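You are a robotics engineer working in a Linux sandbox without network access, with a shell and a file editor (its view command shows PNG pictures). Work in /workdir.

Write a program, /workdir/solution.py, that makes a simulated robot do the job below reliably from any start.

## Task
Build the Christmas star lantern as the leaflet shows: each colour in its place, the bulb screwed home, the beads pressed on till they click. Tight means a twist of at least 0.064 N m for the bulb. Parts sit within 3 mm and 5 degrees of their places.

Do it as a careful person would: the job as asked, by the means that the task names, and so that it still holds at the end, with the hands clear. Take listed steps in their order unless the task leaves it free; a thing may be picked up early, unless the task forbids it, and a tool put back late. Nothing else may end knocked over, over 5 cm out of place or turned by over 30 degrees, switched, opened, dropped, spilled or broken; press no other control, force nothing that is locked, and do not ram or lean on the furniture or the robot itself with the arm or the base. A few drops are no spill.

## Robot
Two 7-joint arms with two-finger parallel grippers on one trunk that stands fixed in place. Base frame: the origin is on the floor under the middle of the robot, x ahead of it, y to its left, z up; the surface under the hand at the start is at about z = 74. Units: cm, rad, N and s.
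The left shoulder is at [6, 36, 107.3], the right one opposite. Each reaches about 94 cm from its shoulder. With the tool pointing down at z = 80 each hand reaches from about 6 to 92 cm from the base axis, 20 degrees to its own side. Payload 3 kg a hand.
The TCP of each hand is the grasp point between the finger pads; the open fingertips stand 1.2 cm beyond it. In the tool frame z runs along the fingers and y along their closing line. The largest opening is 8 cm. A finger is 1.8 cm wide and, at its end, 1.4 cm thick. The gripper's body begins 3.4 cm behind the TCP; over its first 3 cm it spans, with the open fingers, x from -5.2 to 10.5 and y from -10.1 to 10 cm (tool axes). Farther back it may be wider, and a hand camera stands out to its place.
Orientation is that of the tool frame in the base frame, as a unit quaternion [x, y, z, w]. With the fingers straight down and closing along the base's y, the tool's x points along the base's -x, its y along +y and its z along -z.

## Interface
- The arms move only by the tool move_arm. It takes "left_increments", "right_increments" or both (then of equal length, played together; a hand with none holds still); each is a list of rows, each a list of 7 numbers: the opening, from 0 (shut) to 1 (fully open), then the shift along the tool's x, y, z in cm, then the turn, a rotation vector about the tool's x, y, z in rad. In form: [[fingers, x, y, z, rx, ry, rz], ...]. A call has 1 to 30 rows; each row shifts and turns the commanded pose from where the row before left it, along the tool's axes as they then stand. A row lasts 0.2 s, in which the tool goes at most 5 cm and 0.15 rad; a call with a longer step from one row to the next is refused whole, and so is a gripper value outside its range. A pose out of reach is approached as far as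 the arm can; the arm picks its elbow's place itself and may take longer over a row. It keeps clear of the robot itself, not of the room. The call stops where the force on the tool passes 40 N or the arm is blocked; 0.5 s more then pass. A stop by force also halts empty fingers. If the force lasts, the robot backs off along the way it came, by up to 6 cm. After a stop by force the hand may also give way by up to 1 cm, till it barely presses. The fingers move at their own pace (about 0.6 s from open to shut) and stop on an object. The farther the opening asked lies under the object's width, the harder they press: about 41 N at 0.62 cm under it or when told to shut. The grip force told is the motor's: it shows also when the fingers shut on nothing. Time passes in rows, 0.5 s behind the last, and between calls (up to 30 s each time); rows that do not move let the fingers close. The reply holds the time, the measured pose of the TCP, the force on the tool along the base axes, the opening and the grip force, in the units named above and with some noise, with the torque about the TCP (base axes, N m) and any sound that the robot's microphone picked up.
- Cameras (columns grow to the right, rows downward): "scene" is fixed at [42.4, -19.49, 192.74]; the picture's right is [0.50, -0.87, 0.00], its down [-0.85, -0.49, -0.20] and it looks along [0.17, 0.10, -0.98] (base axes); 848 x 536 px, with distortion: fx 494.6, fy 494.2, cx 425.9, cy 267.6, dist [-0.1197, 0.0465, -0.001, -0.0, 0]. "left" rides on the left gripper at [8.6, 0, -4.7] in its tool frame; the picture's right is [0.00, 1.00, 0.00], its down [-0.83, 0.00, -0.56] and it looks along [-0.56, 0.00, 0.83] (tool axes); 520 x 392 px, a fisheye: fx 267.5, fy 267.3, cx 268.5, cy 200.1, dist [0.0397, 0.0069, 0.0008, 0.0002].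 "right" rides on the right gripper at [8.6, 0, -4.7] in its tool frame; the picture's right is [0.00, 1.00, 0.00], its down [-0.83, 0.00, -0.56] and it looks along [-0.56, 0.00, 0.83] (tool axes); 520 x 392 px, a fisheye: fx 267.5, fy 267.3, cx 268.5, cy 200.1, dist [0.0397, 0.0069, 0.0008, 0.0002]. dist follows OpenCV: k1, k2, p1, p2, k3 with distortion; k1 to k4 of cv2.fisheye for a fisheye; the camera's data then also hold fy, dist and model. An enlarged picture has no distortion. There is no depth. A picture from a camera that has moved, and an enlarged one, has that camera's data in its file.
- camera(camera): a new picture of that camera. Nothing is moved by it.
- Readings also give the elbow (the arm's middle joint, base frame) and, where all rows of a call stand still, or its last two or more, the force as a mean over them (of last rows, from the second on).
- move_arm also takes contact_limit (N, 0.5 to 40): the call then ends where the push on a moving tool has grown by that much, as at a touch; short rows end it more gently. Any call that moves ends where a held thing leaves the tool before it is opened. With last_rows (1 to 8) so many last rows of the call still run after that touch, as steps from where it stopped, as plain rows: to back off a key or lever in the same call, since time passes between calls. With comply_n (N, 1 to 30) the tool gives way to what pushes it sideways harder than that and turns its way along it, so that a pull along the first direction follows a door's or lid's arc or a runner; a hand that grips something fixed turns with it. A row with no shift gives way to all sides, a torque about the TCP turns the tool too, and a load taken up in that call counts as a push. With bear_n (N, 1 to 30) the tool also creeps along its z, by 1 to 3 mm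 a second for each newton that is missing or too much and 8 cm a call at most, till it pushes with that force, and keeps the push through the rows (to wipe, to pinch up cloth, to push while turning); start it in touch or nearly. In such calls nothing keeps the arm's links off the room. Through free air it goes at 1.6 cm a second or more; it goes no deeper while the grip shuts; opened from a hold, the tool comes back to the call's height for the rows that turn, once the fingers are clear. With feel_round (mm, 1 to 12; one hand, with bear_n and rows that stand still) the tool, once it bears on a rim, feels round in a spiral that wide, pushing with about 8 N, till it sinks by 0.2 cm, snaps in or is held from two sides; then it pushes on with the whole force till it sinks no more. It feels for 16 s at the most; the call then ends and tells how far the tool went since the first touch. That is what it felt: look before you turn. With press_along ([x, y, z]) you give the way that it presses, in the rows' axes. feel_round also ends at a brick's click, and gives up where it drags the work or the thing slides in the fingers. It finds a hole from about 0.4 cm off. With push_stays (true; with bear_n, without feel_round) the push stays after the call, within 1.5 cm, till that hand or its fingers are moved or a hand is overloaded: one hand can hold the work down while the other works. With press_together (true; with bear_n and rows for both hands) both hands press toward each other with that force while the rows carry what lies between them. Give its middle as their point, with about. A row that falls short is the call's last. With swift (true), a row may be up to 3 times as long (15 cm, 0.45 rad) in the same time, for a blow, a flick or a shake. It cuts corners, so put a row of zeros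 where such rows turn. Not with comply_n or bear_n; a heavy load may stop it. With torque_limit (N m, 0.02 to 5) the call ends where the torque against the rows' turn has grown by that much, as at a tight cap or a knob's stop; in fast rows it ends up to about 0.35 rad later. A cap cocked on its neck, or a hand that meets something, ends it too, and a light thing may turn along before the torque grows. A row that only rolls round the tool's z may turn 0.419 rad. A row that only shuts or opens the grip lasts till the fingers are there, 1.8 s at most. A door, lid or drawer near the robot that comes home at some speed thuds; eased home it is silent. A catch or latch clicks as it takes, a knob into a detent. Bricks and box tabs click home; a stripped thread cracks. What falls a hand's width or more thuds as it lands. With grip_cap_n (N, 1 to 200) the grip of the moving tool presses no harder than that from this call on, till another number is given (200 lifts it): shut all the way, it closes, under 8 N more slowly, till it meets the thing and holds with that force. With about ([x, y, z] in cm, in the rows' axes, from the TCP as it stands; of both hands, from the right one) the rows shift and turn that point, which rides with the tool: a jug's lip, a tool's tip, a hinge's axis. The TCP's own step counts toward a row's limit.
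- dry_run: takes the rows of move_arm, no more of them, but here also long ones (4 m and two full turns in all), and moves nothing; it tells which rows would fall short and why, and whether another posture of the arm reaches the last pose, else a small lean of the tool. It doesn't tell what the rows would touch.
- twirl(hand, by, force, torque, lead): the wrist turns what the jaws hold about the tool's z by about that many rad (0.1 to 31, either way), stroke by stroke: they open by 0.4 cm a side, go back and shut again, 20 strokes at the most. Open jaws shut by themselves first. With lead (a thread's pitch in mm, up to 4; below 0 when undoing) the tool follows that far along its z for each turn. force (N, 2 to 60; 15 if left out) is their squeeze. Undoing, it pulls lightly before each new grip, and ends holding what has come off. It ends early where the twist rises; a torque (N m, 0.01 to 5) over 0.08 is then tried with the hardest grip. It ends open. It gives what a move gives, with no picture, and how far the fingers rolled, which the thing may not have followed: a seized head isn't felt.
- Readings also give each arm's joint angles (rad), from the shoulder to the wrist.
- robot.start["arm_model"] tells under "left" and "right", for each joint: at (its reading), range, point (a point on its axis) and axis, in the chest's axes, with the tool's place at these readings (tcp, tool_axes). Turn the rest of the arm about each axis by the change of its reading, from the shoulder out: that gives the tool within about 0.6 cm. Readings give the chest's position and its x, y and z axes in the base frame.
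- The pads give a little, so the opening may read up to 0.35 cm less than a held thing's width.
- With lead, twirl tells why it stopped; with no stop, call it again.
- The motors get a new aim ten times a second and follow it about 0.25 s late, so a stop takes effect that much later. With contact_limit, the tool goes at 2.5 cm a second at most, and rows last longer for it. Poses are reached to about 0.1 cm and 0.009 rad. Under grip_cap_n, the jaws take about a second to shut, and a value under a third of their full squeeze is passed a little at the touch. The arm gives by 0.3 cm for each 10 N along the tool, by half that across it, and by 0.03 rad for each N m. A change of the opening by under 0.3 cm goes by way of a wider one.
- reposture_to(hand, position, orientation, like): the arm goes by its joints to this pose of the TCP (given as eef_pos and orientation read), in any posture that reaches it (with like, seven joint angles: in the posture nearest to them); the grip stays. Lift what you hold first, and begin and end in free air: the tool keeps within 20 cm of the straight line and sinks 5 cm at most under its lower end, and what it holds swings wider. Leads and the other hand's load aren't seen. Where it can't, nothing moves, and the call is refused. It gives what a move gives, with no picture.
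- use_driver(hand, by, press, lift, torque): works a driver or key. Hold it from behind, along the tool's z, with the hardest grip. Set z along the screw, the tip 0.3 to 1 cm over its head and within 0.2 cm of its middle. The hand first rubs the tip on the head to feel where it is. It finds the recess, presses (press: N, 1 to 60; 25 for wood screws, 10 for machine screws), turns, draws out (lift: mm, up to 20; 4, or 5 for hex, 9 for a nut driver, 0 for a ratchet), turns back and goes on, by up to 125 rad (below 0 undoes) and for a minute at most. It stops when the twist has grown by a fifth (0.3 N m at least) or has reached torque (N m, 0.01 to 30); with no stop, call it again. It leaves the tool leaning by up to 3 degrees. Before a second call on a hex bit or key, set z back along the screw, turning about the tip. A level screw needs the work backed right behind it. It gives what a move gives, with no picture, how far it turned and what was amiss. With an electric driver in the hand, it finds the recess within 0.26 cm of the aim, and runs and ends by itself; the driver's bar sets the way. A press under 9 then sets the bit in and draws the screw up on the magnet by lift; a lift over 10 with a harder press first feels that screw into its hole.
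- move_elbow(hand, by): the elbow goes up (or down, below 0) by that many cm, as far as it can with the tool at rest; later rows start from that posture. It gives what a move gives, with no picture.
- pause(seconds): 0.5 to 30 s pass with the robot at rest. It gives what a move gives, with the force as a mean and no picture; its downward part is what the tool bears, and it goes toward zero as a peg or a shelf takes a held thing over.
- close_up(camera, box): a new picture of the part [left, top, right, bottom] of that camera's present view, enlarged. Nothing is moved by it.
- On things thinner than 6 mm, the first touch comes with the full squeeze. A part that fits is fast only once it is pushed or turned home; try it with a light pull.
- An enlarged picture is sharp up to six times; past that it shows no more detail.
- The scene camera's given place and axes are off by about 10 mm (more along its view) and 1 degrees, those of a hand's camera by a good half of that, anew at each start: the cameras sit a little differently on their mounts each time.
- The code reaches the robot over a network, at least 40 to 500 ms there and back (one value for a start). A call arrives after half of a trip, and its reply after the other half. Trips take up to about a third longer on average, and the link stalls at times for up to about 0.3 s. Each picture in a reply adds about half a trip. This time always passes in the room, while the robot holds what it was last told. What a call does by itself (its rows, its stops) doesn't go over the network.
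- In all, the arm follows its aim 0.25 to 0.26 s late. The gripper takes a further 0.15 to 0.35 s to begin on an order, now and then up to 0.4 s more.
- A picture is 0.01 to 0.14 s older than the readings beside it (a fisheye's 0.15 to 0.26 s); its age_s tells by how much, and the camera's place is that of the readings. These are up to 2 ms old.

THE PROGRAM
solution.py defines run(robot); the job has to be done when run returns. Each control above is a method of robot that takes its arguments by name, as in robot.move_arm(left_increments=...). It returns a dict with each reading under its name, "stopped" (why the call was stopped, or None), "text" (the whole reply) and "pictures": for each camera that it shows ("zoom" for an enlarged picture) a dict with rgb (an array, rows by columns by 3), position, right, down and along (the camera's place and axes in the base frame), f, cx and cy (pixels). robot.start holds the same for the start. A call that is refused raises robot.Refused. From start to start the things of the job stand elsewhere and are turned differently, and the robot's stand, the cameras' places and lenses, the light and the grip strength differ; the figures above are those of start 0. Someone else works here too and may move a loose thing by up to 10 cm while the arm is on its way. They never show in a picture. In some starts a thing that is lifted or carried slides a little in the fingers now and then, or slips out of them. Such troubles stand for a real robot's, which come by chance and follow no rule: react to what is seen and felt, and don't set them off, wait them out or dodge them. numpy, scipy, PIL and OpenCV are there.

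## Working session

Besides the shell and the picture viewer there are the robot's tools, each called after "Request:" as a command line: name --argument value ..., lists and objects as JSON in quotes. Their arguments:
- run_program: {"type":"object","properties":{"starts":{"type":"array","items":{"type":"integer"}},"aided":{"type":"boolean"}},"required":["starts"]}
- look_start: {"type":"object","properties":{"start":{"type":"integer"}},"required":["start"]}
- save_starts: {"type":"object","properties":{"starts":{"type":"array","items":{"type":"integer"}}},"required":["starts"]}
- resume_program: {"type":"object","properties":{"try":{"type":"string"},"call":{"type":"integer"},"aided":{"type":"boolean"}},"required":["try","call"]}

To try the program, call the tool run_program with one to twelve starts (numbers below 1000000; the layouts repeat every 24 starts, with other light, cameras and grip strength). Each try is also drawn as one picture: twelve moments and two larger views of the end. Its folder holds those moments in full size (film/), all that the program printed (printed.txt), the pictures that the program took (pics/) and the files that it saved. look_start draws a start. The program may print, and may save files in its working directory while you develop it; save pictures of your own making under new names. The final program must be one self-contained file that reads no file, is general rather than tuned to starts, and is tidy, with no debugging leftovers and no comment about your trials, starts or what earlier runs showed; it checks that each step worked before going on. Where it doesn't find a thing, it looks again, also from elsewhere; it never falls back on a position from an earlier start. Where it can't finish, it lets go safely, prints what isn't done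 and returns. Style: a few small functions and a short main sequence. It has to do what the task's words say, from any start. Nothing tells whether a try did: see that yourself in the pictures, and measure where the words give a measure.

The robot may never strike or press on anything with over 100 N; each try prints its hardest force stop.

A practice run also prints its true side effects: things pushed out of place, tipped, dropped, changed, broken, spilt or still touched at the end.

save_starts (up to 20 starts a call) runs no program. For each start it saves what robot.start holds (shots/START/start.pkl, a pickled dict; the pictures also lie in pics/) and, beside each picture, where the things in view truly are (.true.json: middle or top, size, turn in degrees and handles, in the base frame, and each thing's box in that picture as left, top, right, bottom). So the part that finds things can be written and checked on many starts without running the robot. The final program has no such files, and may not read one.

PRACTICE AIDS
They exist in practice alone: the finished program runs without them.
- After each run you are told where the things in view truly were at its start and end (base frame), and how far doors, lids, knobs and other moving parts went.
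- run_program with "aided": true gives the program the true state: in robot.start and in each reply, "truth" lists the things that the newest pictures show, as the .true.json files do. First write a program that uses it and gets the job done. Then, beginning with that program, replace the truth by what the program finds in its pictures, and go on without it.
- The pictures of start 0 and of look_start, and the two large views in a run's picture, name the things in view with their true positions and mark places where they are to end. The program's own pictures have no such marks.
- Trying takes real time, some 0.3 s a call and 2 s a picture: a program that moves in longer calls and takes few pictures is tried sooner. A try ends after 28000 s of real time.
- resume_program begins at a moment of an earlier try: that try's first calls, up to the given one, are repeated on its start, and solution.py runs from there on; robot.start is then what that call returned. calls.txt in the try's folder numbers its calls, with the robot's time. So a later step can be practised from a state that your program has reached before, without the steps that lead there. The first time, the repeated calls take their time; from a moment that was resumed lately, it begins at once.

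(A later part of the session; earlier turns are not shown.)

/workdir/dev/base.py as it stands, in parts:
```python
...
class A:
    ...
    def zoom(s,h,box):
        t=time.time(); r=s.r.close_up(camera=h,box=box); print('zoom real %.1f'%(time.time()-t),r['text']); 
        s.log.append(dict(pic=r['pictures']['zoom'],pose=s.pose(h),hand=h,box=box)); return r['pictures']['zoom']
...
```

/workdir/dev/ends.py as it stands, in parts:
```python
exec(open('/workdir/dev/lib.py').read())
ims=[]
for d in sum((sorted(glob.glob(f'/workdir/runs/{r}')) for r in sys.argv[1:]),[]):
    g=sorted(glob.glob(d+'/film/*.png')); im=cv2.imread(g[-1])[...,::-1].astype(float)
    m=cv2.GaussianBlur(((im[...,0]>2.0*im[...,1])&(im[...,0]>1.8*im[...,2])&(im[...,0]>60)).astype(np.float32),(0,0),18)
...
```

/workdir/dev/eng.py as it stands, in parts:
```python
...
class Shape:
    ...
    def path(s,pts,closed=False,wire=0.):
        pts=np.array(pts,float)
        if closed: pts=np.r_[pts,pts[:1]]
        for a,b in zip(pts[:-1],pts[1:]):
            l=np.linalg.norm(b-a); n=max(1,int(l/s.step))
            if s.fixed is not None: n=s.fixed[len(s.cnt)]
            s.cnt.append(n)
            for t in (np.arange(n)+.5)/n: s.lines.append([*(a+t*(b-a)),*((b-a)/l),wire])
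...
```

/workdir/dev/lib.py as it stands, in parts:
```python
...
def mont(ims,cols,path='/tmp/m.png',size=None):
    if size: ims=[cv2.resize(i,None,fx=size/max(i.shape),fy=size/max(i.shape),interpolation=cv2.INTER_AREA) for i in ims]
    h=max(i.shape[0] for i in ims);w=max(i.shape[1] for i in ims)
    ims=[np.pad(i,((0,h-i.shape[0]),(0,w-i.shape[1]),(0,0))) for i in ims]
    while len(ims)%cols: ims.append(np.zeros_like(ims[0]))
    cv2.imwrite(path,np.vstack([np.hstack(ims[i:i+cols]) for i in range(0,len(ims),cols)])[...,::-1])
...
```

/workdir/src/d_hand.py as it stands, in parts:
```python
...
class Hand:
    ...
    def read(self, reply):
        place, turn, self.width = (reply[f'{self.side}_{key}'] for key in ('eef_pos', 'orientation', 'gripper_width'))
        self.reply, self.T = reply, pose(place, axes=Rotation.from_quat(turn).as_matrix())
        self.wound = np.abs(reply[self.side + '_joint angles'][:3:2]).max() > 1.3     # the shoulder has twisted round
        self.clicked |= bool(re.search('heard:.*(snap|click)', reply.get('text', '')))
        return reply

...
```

Request:
run_program --starts '[164,165,166,167,168,169]'

```text
start 164: the program ran to its end; ended at 952 s after 440 calls; force stops 0; side effects: none; picture: runs/031_start164/film.png
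truly, at the start (base frame, cm): lantern frame middle [71.1, -24.3, 76.1], turned -90.0 degrees; star point middle [54.6, -43.6, 75.4], turned -96.0 degrees; fan pane middle [83.8, 15.1, 75.4], turned 156.0 degrees; star point middle [53.0, -51.9, 75.4], turned -91.0 degrees; fan pane middle [63.5, -2.8, 75.4], turned -91.0 degrees; star point middle [52.4, -59.3, 75.4], turned -84.0 degrees; fan pane middle [70.6, -2.7, 75.4], turned -95.0 degrees; star point middle [50.8, -77.2, 75.4], turned -10.0 degrees; fan pane middle [83.0, -5.1, 75.4], turned 166.0 degrees; star point middle [54.6, -5.7, 75.4], turned -93.0 degrees; fan pane middle [70.3, 20.3, 75.4], turned 73.0 degrees; shell dome middle [75.3, -52.9, 77.7], turned -63.0 degrees; reflector middle [52.6, 1.9, 74.7], turned 71.0 degrees; hoop middle [73.2, -56.0, 74.4], turned -76.0 degrees; bulb middle [47.9, -8.4, 76.0], turned -49.0 degrees; bead middle [59.7, 6.7, 74.8], turned 40.0 degrees
truly, at the end (base frame, cm): lantern frame middle [71.2, -24.3, 76.1], turned -90.0 degrees; star point middle [72.0, -17.4, 76.0], turned -18.0 degrees; fan pane middle [76.1, -28.9, 76.0], turned -126.0 degrees; star point middle [72.0, -31.2, 76.0], turned -162.0 degrees; fan pane middle [67.2, -16.7, 76.0], turned 18.0 degrees; star point middle [63.9, -28.6, 76.0], turned 125.0 degrees; fan pane middle [61.7, -24.3, 76.0], turned 90.0 degrees; star point middle [76.8, -24.2, 76.0], turned -90.0 degrees; fan pane middle [67.2, -31.8, 76.0], turned 162.0 degrees; star point middle [63.9, -20.1, 76.0], turned 55.0 degrees; fan pane middle [76.2, -19.8, 76.0], turned -54.0 degrees; shell dome middle [69.6, -24.8, 78.3], turned -18.0 degrees; reflector middle [69.7, -24.4, 75.2], turned 41.0 degrees; hoop middle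 [69.7, -24.4, 76.7], turned -90.0 degrees; bulb middle [69.7, -24.3, 77.0], turned -28.0 degrees; bead middle [81.0, -24.3, 78.0], turned 18.0 degrees
Mishap: the star point is no longer there.
The lantern is built.

start 165: the program ran to its end; ended at 1180 s after 467 calls; force stops 0; side effects: none; picture: runs/031_start165/film.png
truly, at the start (base frame, cm): lantern frame middle [68.1, -31.4, 76.1], turned -91.0 degrees; star point middle [48.8, -42.9, 75.4], turned -98.0 degrees; fan pane middle [76.5, 19.8, 75.4], turned 85.0 degrees; star point middle [47.4, -53.0, 75.4], turned -80.0 degrees; fan pane middle [58.4, -7.4, 75.4], turned -85.0 degrees; star point middle [45.0, -82.0, 75.4], turned 57.0 degrees; fan pane middle [66.2, -6.8, 75.4], turned -91.0 degrees; star point middle [46.7, -67.5, 75.4], turned 86.0 degrees; fan pane middle [76.6, -13.0, 75.4], turned 12.0 degrees; star point middle [50.0, -11.5, 75.4], turned -90.0 degrees; fan pane middle [57.6, 22.2, 75.4], turned 45.0 degrees; shell dome middle [68.3, -62.4, 77.7], turned -44.0 degrees; reflector middle [64.5, 4.4, 74.7], turned -50.0 degrees; hoop middle [67.5, -60.5, 74.4], turned -76.0 degrees; bulb middle [44.9, -23.3, 76.0], turned 118.0 degrees; bead middle [55.1, 3.1, 74.8], turned 32.0 degrees
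truly, at the end (base frame, cm): lantern frame middle [67.6, -31.5, 76.1], turned -92.0 degrees; star point middle [60.3, -27.1, 76.0], turned 53.0 degrees; fan pane middle [72.6, -27.0, 76.0], turned -56.0 degrees; star point middle [60.1, -35.5, 76.0], turned 124.0 degrees; fan pane middle [63.4, -39.0, 76.0], turned 161.0 degrees; star point middle [68.1, -38.4, 76.0], turned -163.0 degrees; fan pane middle [58.1, -31.3, 76.0], turned 88.0 degrees; star point middle [68.5, -24.6, 76.0], turned -20.0 degrees; fan pane middle [63.9, -23.8, 76.0], turned 16.0 degrees; star point middle [73.4, -31.7, 76.0], turned -92.0 degrees; fan pane middle [72.3, -36.3, 76.0], turned -128.0 degrees; shell dome middle [66.0, -32.0, 78.3], turned -19.0 degrees; reflector middle [66.1, -31.5, 75.2], turned -91.0 degrees; hoop middle [66.1, -31.5, 76.7], turned -19.0 degrees; bulb middle [66.1, -31.5, 77.0], turned -84.0 degrees; bead middle [69.3, -42.3, 78.0], turned -44.0 degrees
Mishap: the fingers did not get the bulb.
The lantern is built.

start 166: the program ran to its end; ended at 1293 s after 512 calls; force stops 0; side effects: none; picture: runs/031_start166/film.png
truly, at the start (base frame, cm): lantern frame middle [74.6, -13.6, 76.1], turned -90.0 degrees; star point middle [57.4, -34.5, 75.4], turned -91.0 degrees; fan pane middle [94.4, 28.4, 75.4], turned -62.0 degrees; star point middle [55.7, -42.2, 75.4], turned 175.0 degrees; fan pane middle [67.2, 6.5, 75.4], turned -90.0 degrees; star point middle [62.0, -68.7, 75.4], turned -153.0 degrees; fan pane middle [75.4, 7.2, 75.4], turned -89.0 degrees; star point middle [56.9, -57.8, 75.4], turned -15.0 degrees; fan pane middle [85.3, 12.8, 75.4], turned 58.0 degrees; star point middle [55.5, -0.4, 75.4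], turned 148.0 degrees; fan pane middle [72.9, 33.3, 75.4], turned 169.0 degrees; shell dome middle [79.2, -44.7, 77.7], turned -91.0 degrees; reflector middle [67.1, 21.7, 74.7], turned 31.0 degrees; hoop middle [77.5, -45.5, 74.4], turned -76.0 degrees; bulb middle [55.4, 11.4, 76.0], turned -102.0 degrees; bead middle [60.8, 10.4, 74.8], turned -71.0 degrees
truly, at the end (base frame, cm): lantern frame middle [71.4, -16.0, 76.1], turned -92.0 degrees; star point middle [63.9, -19.9, 76.0], turned 124.0 degrees; fan pane middle [76.5, -11.4, 76.0], turned -56.0 degrees; star point middle [71.8, -22.8, 76.0], turned -164.0 degrees; fan pane middle [67.2, -23.3, 76.0], turned 160.0 degrees; star point middle [72.4, -9.1, 76.0], turned -20.0 degrees; fan pane middle [62.0, -15.6, 76.0], turned 88.0 degrees; star point middle [64.2, -11.5, 76.0], turned 52.0 degrees; fan pane middle [67.9, -8.2, 76.0], turned 16.0 degrees; star point middle [77.2, -16.2, 76.0], turned -92.0 degrees; fan pane middle [76.2, -20.7, 76.0], turned -128.0 degrees; shell dome middle [69.4, -16.0, 78.3], turned -92.0 degrees; hoop middle [69.9, -15.9, 76.7], turned -92.0 degrees; bead middle [81.2, -16.3, 78.0], turned -91.0 degrees; bead middle [60.5, -22.2, 78.0], turned 44.0 degrees; bead middle [73.8, -5.3, 78.0], turned 108.0 degrees
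Mishap: the star point is no longer there.
The lantern is built.

start 167: the program ran to its end; ended at 912 s after 437 calls; force stops 0; side effects: none; picture: runs/031_start167/film.png
truly, at the start (base frame, cm): lantern frame middle [67.8, -29.9, 76.1], turned -85.0 degrees; star point middle [42.7, -48.0, 75.4], turned 143.0 degrees; fan pane middle [75.6, 13.1, 75.4], turned 92.0 degrees; star point middle [48.9, -57.1, 75.4], turned -91.0 degrees; fan pane middle [55.1, -9.0, 75.4], turned -89.0 degrees; star point middle [46.9, -67.2, 75.4], turned -72.0 degrees; fan pane middle [63.5, -8.2, 75.4], turned -105.0 degrees; star point middle [57.7, -84.9, 75.4], turned -148.0 degrees; fan pane middle [83.1, -5.2, 75.4], turned -33.0 degrees; star point middle [46.6, -17.8, 75.4], turned 156.0 degrees; fan pane middle [67.4, 6.0, 75.4], turned -74.0 degrees; shell dome middle [67.5, -61.7, 77.7], turned -55.0 degrees; reflector middle [49.9, 22.5, 74.7], turned 131.0 degrees; hoop middle [69.6, -61.6, 74.4], turned -62.0 degrees; bulb middle [56.5, 5.7, 76.0], turned 19.0 degrees; bead middle [44.8, -4.0, 74.8], turned 56.0 degrees
truly, at the end (base frame, cm): lantern frame middle [67.6, -30.3, 76.1], turned -86.0 degrees; star point middle [68.7, -37.0, 76.0], turned -157.0 degrees; fan pane middle [72.0, -25.2, 76.0], turned -50.0 degrees; star point middle [67.7, -23.4, 76.0], turned -13.0 degrees; fan pane middle [64.1, -38.1, 76.0], turned 167.0 degrees; star point middle [60.6, -35.1, 76.0], turned 130.0 degrees; fan pane middle [58.2, -31.0, 76.0], turned 95.0 degrees; star point middle [73.2, -29.9, 76.0], turned -86.0 degrees; fan pane middle [63.0, -23.1, 76.0], turned 22.0 degrees; star point middle [59.9, -26.6, 76.0],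 turned 60.0 degrees; fan pane middle [72.9, -34.5, 76.0], turned -121.0 degrees; shell dome middle [65.9, -30.9, 78.3], turned -13.0 degrees; reflector middle [66.0, -30.4, 75.2], turned 86.0 degrees; hoop middle [66.1, -30.5, 76.7], turned -13.0 degrees; bulb middle [66.0, -30.4, 77.0], turned -15.0 degrees; bead middle [70.3, -40.8, 78.0], turned -8.0 degrees
The lantern is built.

start 168: the program ran to its end; ended at 1268 s after 541 calls; force stops 0; side effects: none; picture: runs/031_start168/film.png
truly, at the start (base frame, cm): lantern frame middle [70.5, -15.0, 76.1], turned -2.0 degrees; star point middle [54.6, -33.6, 75.4], turned -96.0 degrees; fan pane middle [90.7, 23.7, 75.4], turned -110.0 degrees; star point middle [54.6, -41.5, 75.4], turned -90.0 degrees; fan pane middle [62.2, 6.5, 75.4], turned -90.0 degrees; star point middle [54.2, -70.3, 75.4], turned -155.0 degrees; fan pane middle [69.2, 8.0, 75.4], turned -85.0 degrees; star point middle [49.6, -53.8, 75.4], turned 86.0 degrees; fan pane middle [80.8, 8.8, 75.4], turned -98.0 degrees; star point middle [54.3, 9.0, 75.4], turned -86.0 degrees; fan pane middle [70.3, 24.4, 75.4], turned -92.0 degrees; shell dome middle [74.0, -46.8, 77.7], turned -85.0 degrees; reflector middle [60.0, 32.2, 74.7], turned 61.0 degrees; hoop middle [73.5, -49.9, 74.4], turned -100.0 degrees; bulb middle [51.2, 16.2, 76.0], turned 45.0 degrees; bead middle [63.7, 15.3, 74.8], turned 96.0 degrees
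truly, at the end (base frame, cm): lantern frame middle [70.2, -15.1, 76.1], turned -3.0 degrees; star point middle [65.6, -22.2, 76.0], turned 141.0 degrees; fan pane middle [75.2, -10.5, 76.0], turned -39.0 degrees; star point middle [63.4, -14.1, 76.0], turned 69.0 degrees; fan pane middle [62.5, -18.6, 76.0], turned 105.0 degrees; star point middle [77.1, -14.9, 76.0], turned -75.0 degrees; fan pane middle [69.9, -24.6, 76.0], turned 177.0 degrees; star point middle [70.5, -9.4, 76.0], turned -3.0 degrees; fan pane middle [77.5, -19.4, 76.0], turned -111.0 degrees; star point middle [74.0, -22.7, 76.0], turned -147.0 degrees; fan pane middle [65.9, -10.0, 76.0], turned 33.0 degrees; shell dome middle [69.7, -16.8, 78.3], turned -75.0 degrees; reflector middle [70.2, -16.6, 75.2], turned 22.0 degrees; hoop middle [70.2, -16.6, 76.7], turned -147.0 degrees; bulb middle [70.2, -16.6, 77.0], turned 32.0 degrees; bead middle [70.7, -5.4, 78.0], turned 82.0 degrees
Mishap: the right arm did not get there: stopped in row 9 (right hand): the held thing left the tool; the commanded pose is now the measured one.
Mishap: the right arm did not get there: stopped in row 7 (right hand): the held thing left the tool; the commanded pose is now the measured one.
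The lantern is built.

start 169: the program ran to its end; ended at 1016 s after 490 calls; force stops 0; side effects: none; picture: runs/031_start169/film.png
truly, at the start (base frame, cm): lantern frame middle [65.6, -21.5, 76.1], turned -88.0 degrees; star point middle [43.7, -37.0, 75.4], turned 24.0 degrees; fan pane middle [69.3, 16.5, 75.4], turned -81.0 degrees; star point middle [48.7, -46.3, 75.4], turned -90.0 degrees; fan pane middle [57.9, 0.7, 75.4], turned -96.0 degrees; star point middle [47.9, -59.0, 75.4], turned -98.0 degrees; fan pane middle [65.7, 3.0, 75.4], turned -87.0 degrees; star point middle [65.3, -71.2, 75.4], turned 140.0 degrees; fan pane middle [75.7, 2.4, 75.4], turned -49.0 degrees; star point middle [48.7, -1.7, 75.4], turned 47.0 degrees; fan pane middle [58.5, 26.4, 75.4], turned -76.0 degrees; shell dome middle [66.9, -49.7, 77.7], turned -67.0 degrees; reflector middle [59.3, 14.7, 74.7], turned -149.0 degrees; hoop middle [67.6, -50.7, 74.4], turned -89.0 degrees; bulb middle [45.1, 12.3, 76.0], turned -161.0 degrees; bead middle [86.5, 6.9, 74.8], turned -72.0 degrees
truly, at the end (base frame, cm): lantern frame middle [65.5, -21.7, 76.1], turned -90.0 degrees; star point middle [58.1, -17.5, 76.0], turned 54.0 degrees; fan pane middle [70.4, -17.0, 76.0], turned -54.0 degrees; star point middle [58.2, -26.0, 76.0], turned 126.0 degrees; fan pane middle [61.4, -14.0, 76.0], turned 19.0 degrees; star point middle [66.2, -28.6, 76.0], turned -162.0 degrees; fan pane middle [56.0, -21.5, 76.0], turned 90.0 degrees; star point middle [71.1, -21.6, 76.0], turned -90.0 degrees; fan pane middle [61.5, -29.2, 76.0], turned 162.0 degrees; star point middle [66.2, -14.7, 76.0], turned -18.0 degrees; fan pane middle [70.4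, -26.3, 76.0], turned -126.0 degrees; shell dome middle [63.8, -22.0, 78.3], turned -18.0 degrees; hoop middle [63.9, -21.7, 76.7], turned -90.0 degrees; bead middle [75.2, -21.6, 78.0], turned 67.0 degrees; bead middle [54.8, -28.3, 78.0], turned 144.0 degrees; bead middle [54.8, -15.0, 78.0], turned 122.0 degrees
The lantern is built.
```

```bash
cd /workdir && cat dev/ends.py && python3 - <<'E'
exec(open('/workdir/dev/lib.py').read())
ims=[]
for d in sorted(glob.glob('/workdir/runs/027_*')+glob.glob('/workdir/runs/031_*')):
    f=sorted(glob.glob(d+'/film/*.png'))[-1]
    im=cv2.imread(f)[...,::-1].copy(); cv2.putText(im,d[-3:],(4,24),0,.8,(255,255,0),2); ims.append(im)
mont(ims,3)
E
```

```text
exec(open('/workdir/dev/lib.py').read())
ims=[]
for d in sum((sorted(glob.glob(f'/workdir/runs/{r}')) for r in sys.argv[1:]),[]):
    g=sorted(glob.glob(d+'/film/*.png')); im=cv2.imread(g[-1])[...,::-1].astype(float)
    m=cv2.GaussianBlur(((im[...,0]>2.0*im[...,1])&(im[...,0]>1.8*im[...,2])&(im[...,0]>60)).astype(np.float32),(0,0),18)
    y,x=np.unravel_index(m.argmax(),m.shape); y=np.clip(y-4,50,350); x=np.clip(x,60,580)
    a=cv2.resize(im[y-50:y+50,x-60:x+60].astype(np.uint8),(384,320),interpolation=cv2.INTER_CUBIC)
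    cv2.putText(a,d[-12:],(4,20),0,.6,(255,255,0),2); ims.append(a)
mont(ims,4)
```

View /tmp/m.png

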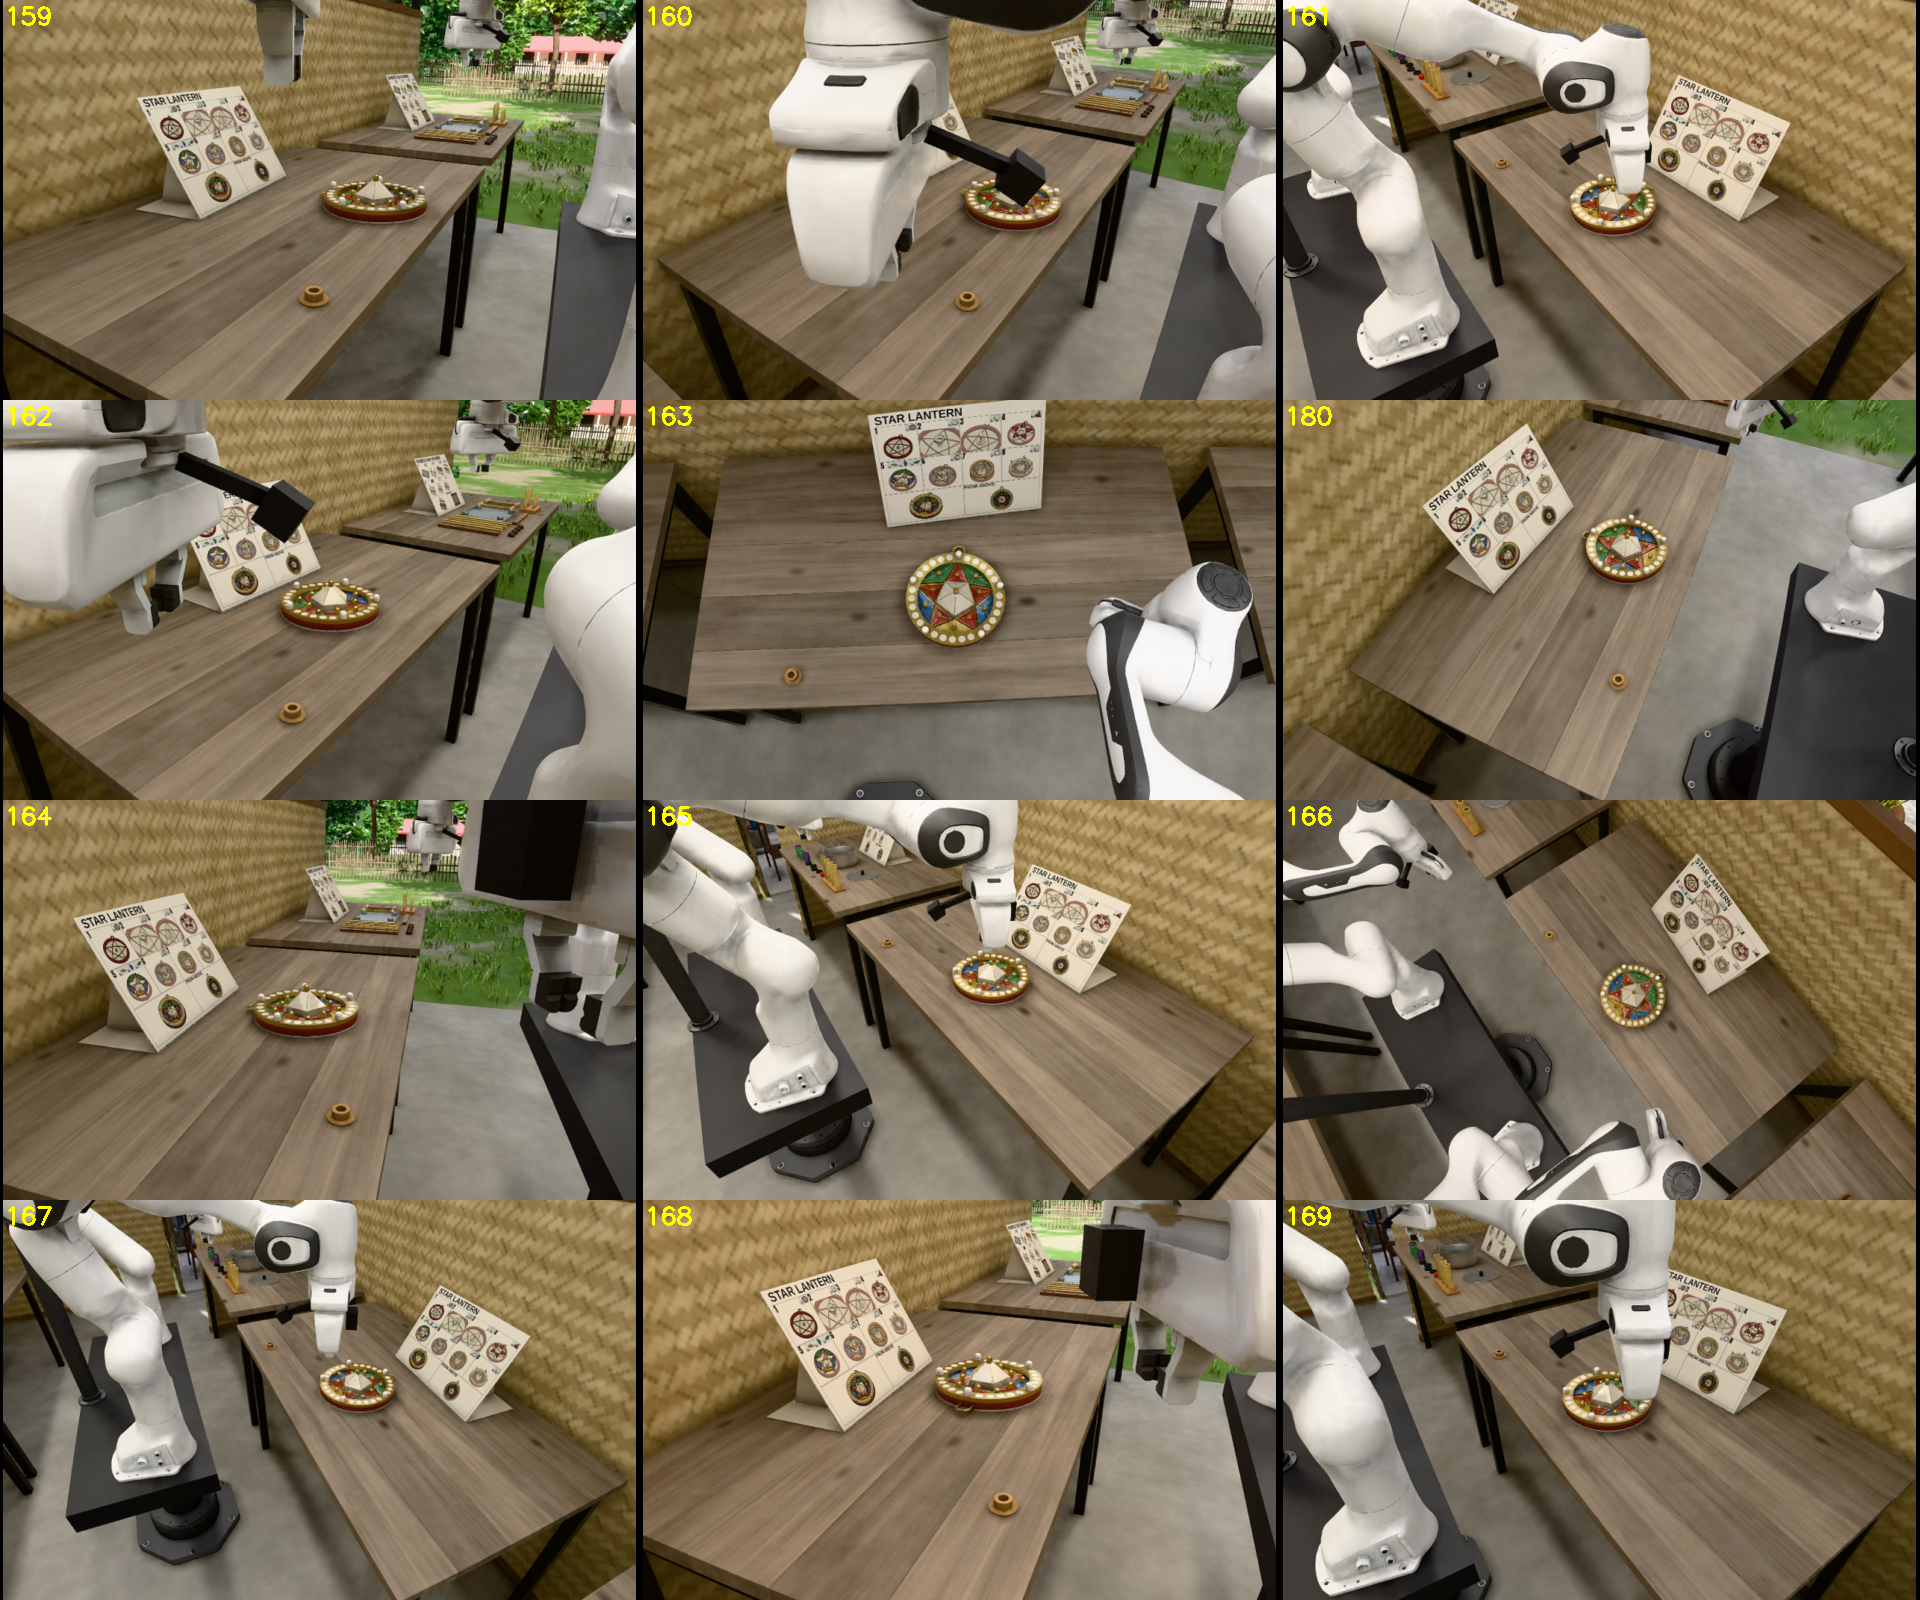

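```bash
cd /workdir && python3 - <<'E'
exec(open('/workdir/dev/lib.py').read())
ims=[]
for r,lo,hi in (('031_start164',7,31),('031_start165',4,28),('031_start166',7,31)):
    f=sorted(glob.glob(f'/workdir/runs/{r}/pics/*zoom.png'),key=lambda f:int(os.path.basename(f).split('_')[0]))
    for x in f[lo:hi]:
        im=cv2.resize(cv2.imread(x)[...,::-1],(160,160),interpolation=cv2.INTER_AREA); cv2.putText(im,r[-3:]+' '+os.path.basename(x)[:3],(4,14),0,.45,(255,255,0),1); ims.append(im)
mont(ims,12)
ims=[]
r='031_start168'
f=sorted(glob.glob(f'/workdir/runs/{r}/pics/*zoom.png'),key=lambda f:int(os.path.basename(f).split('_')[0]))
for x in f:
    im=cv2.resize(cv2.imread(x)[...,::-1],(140,140),interpolation=cv2.INTER_AREA); cv2.putText(im,os.path.basename(x)[:3],(4,14),0,.45,(255,255,0),1); ims.append(im)
mont(ims,13,'/tmp/m2.png')
E
```

```text
(no output)
```

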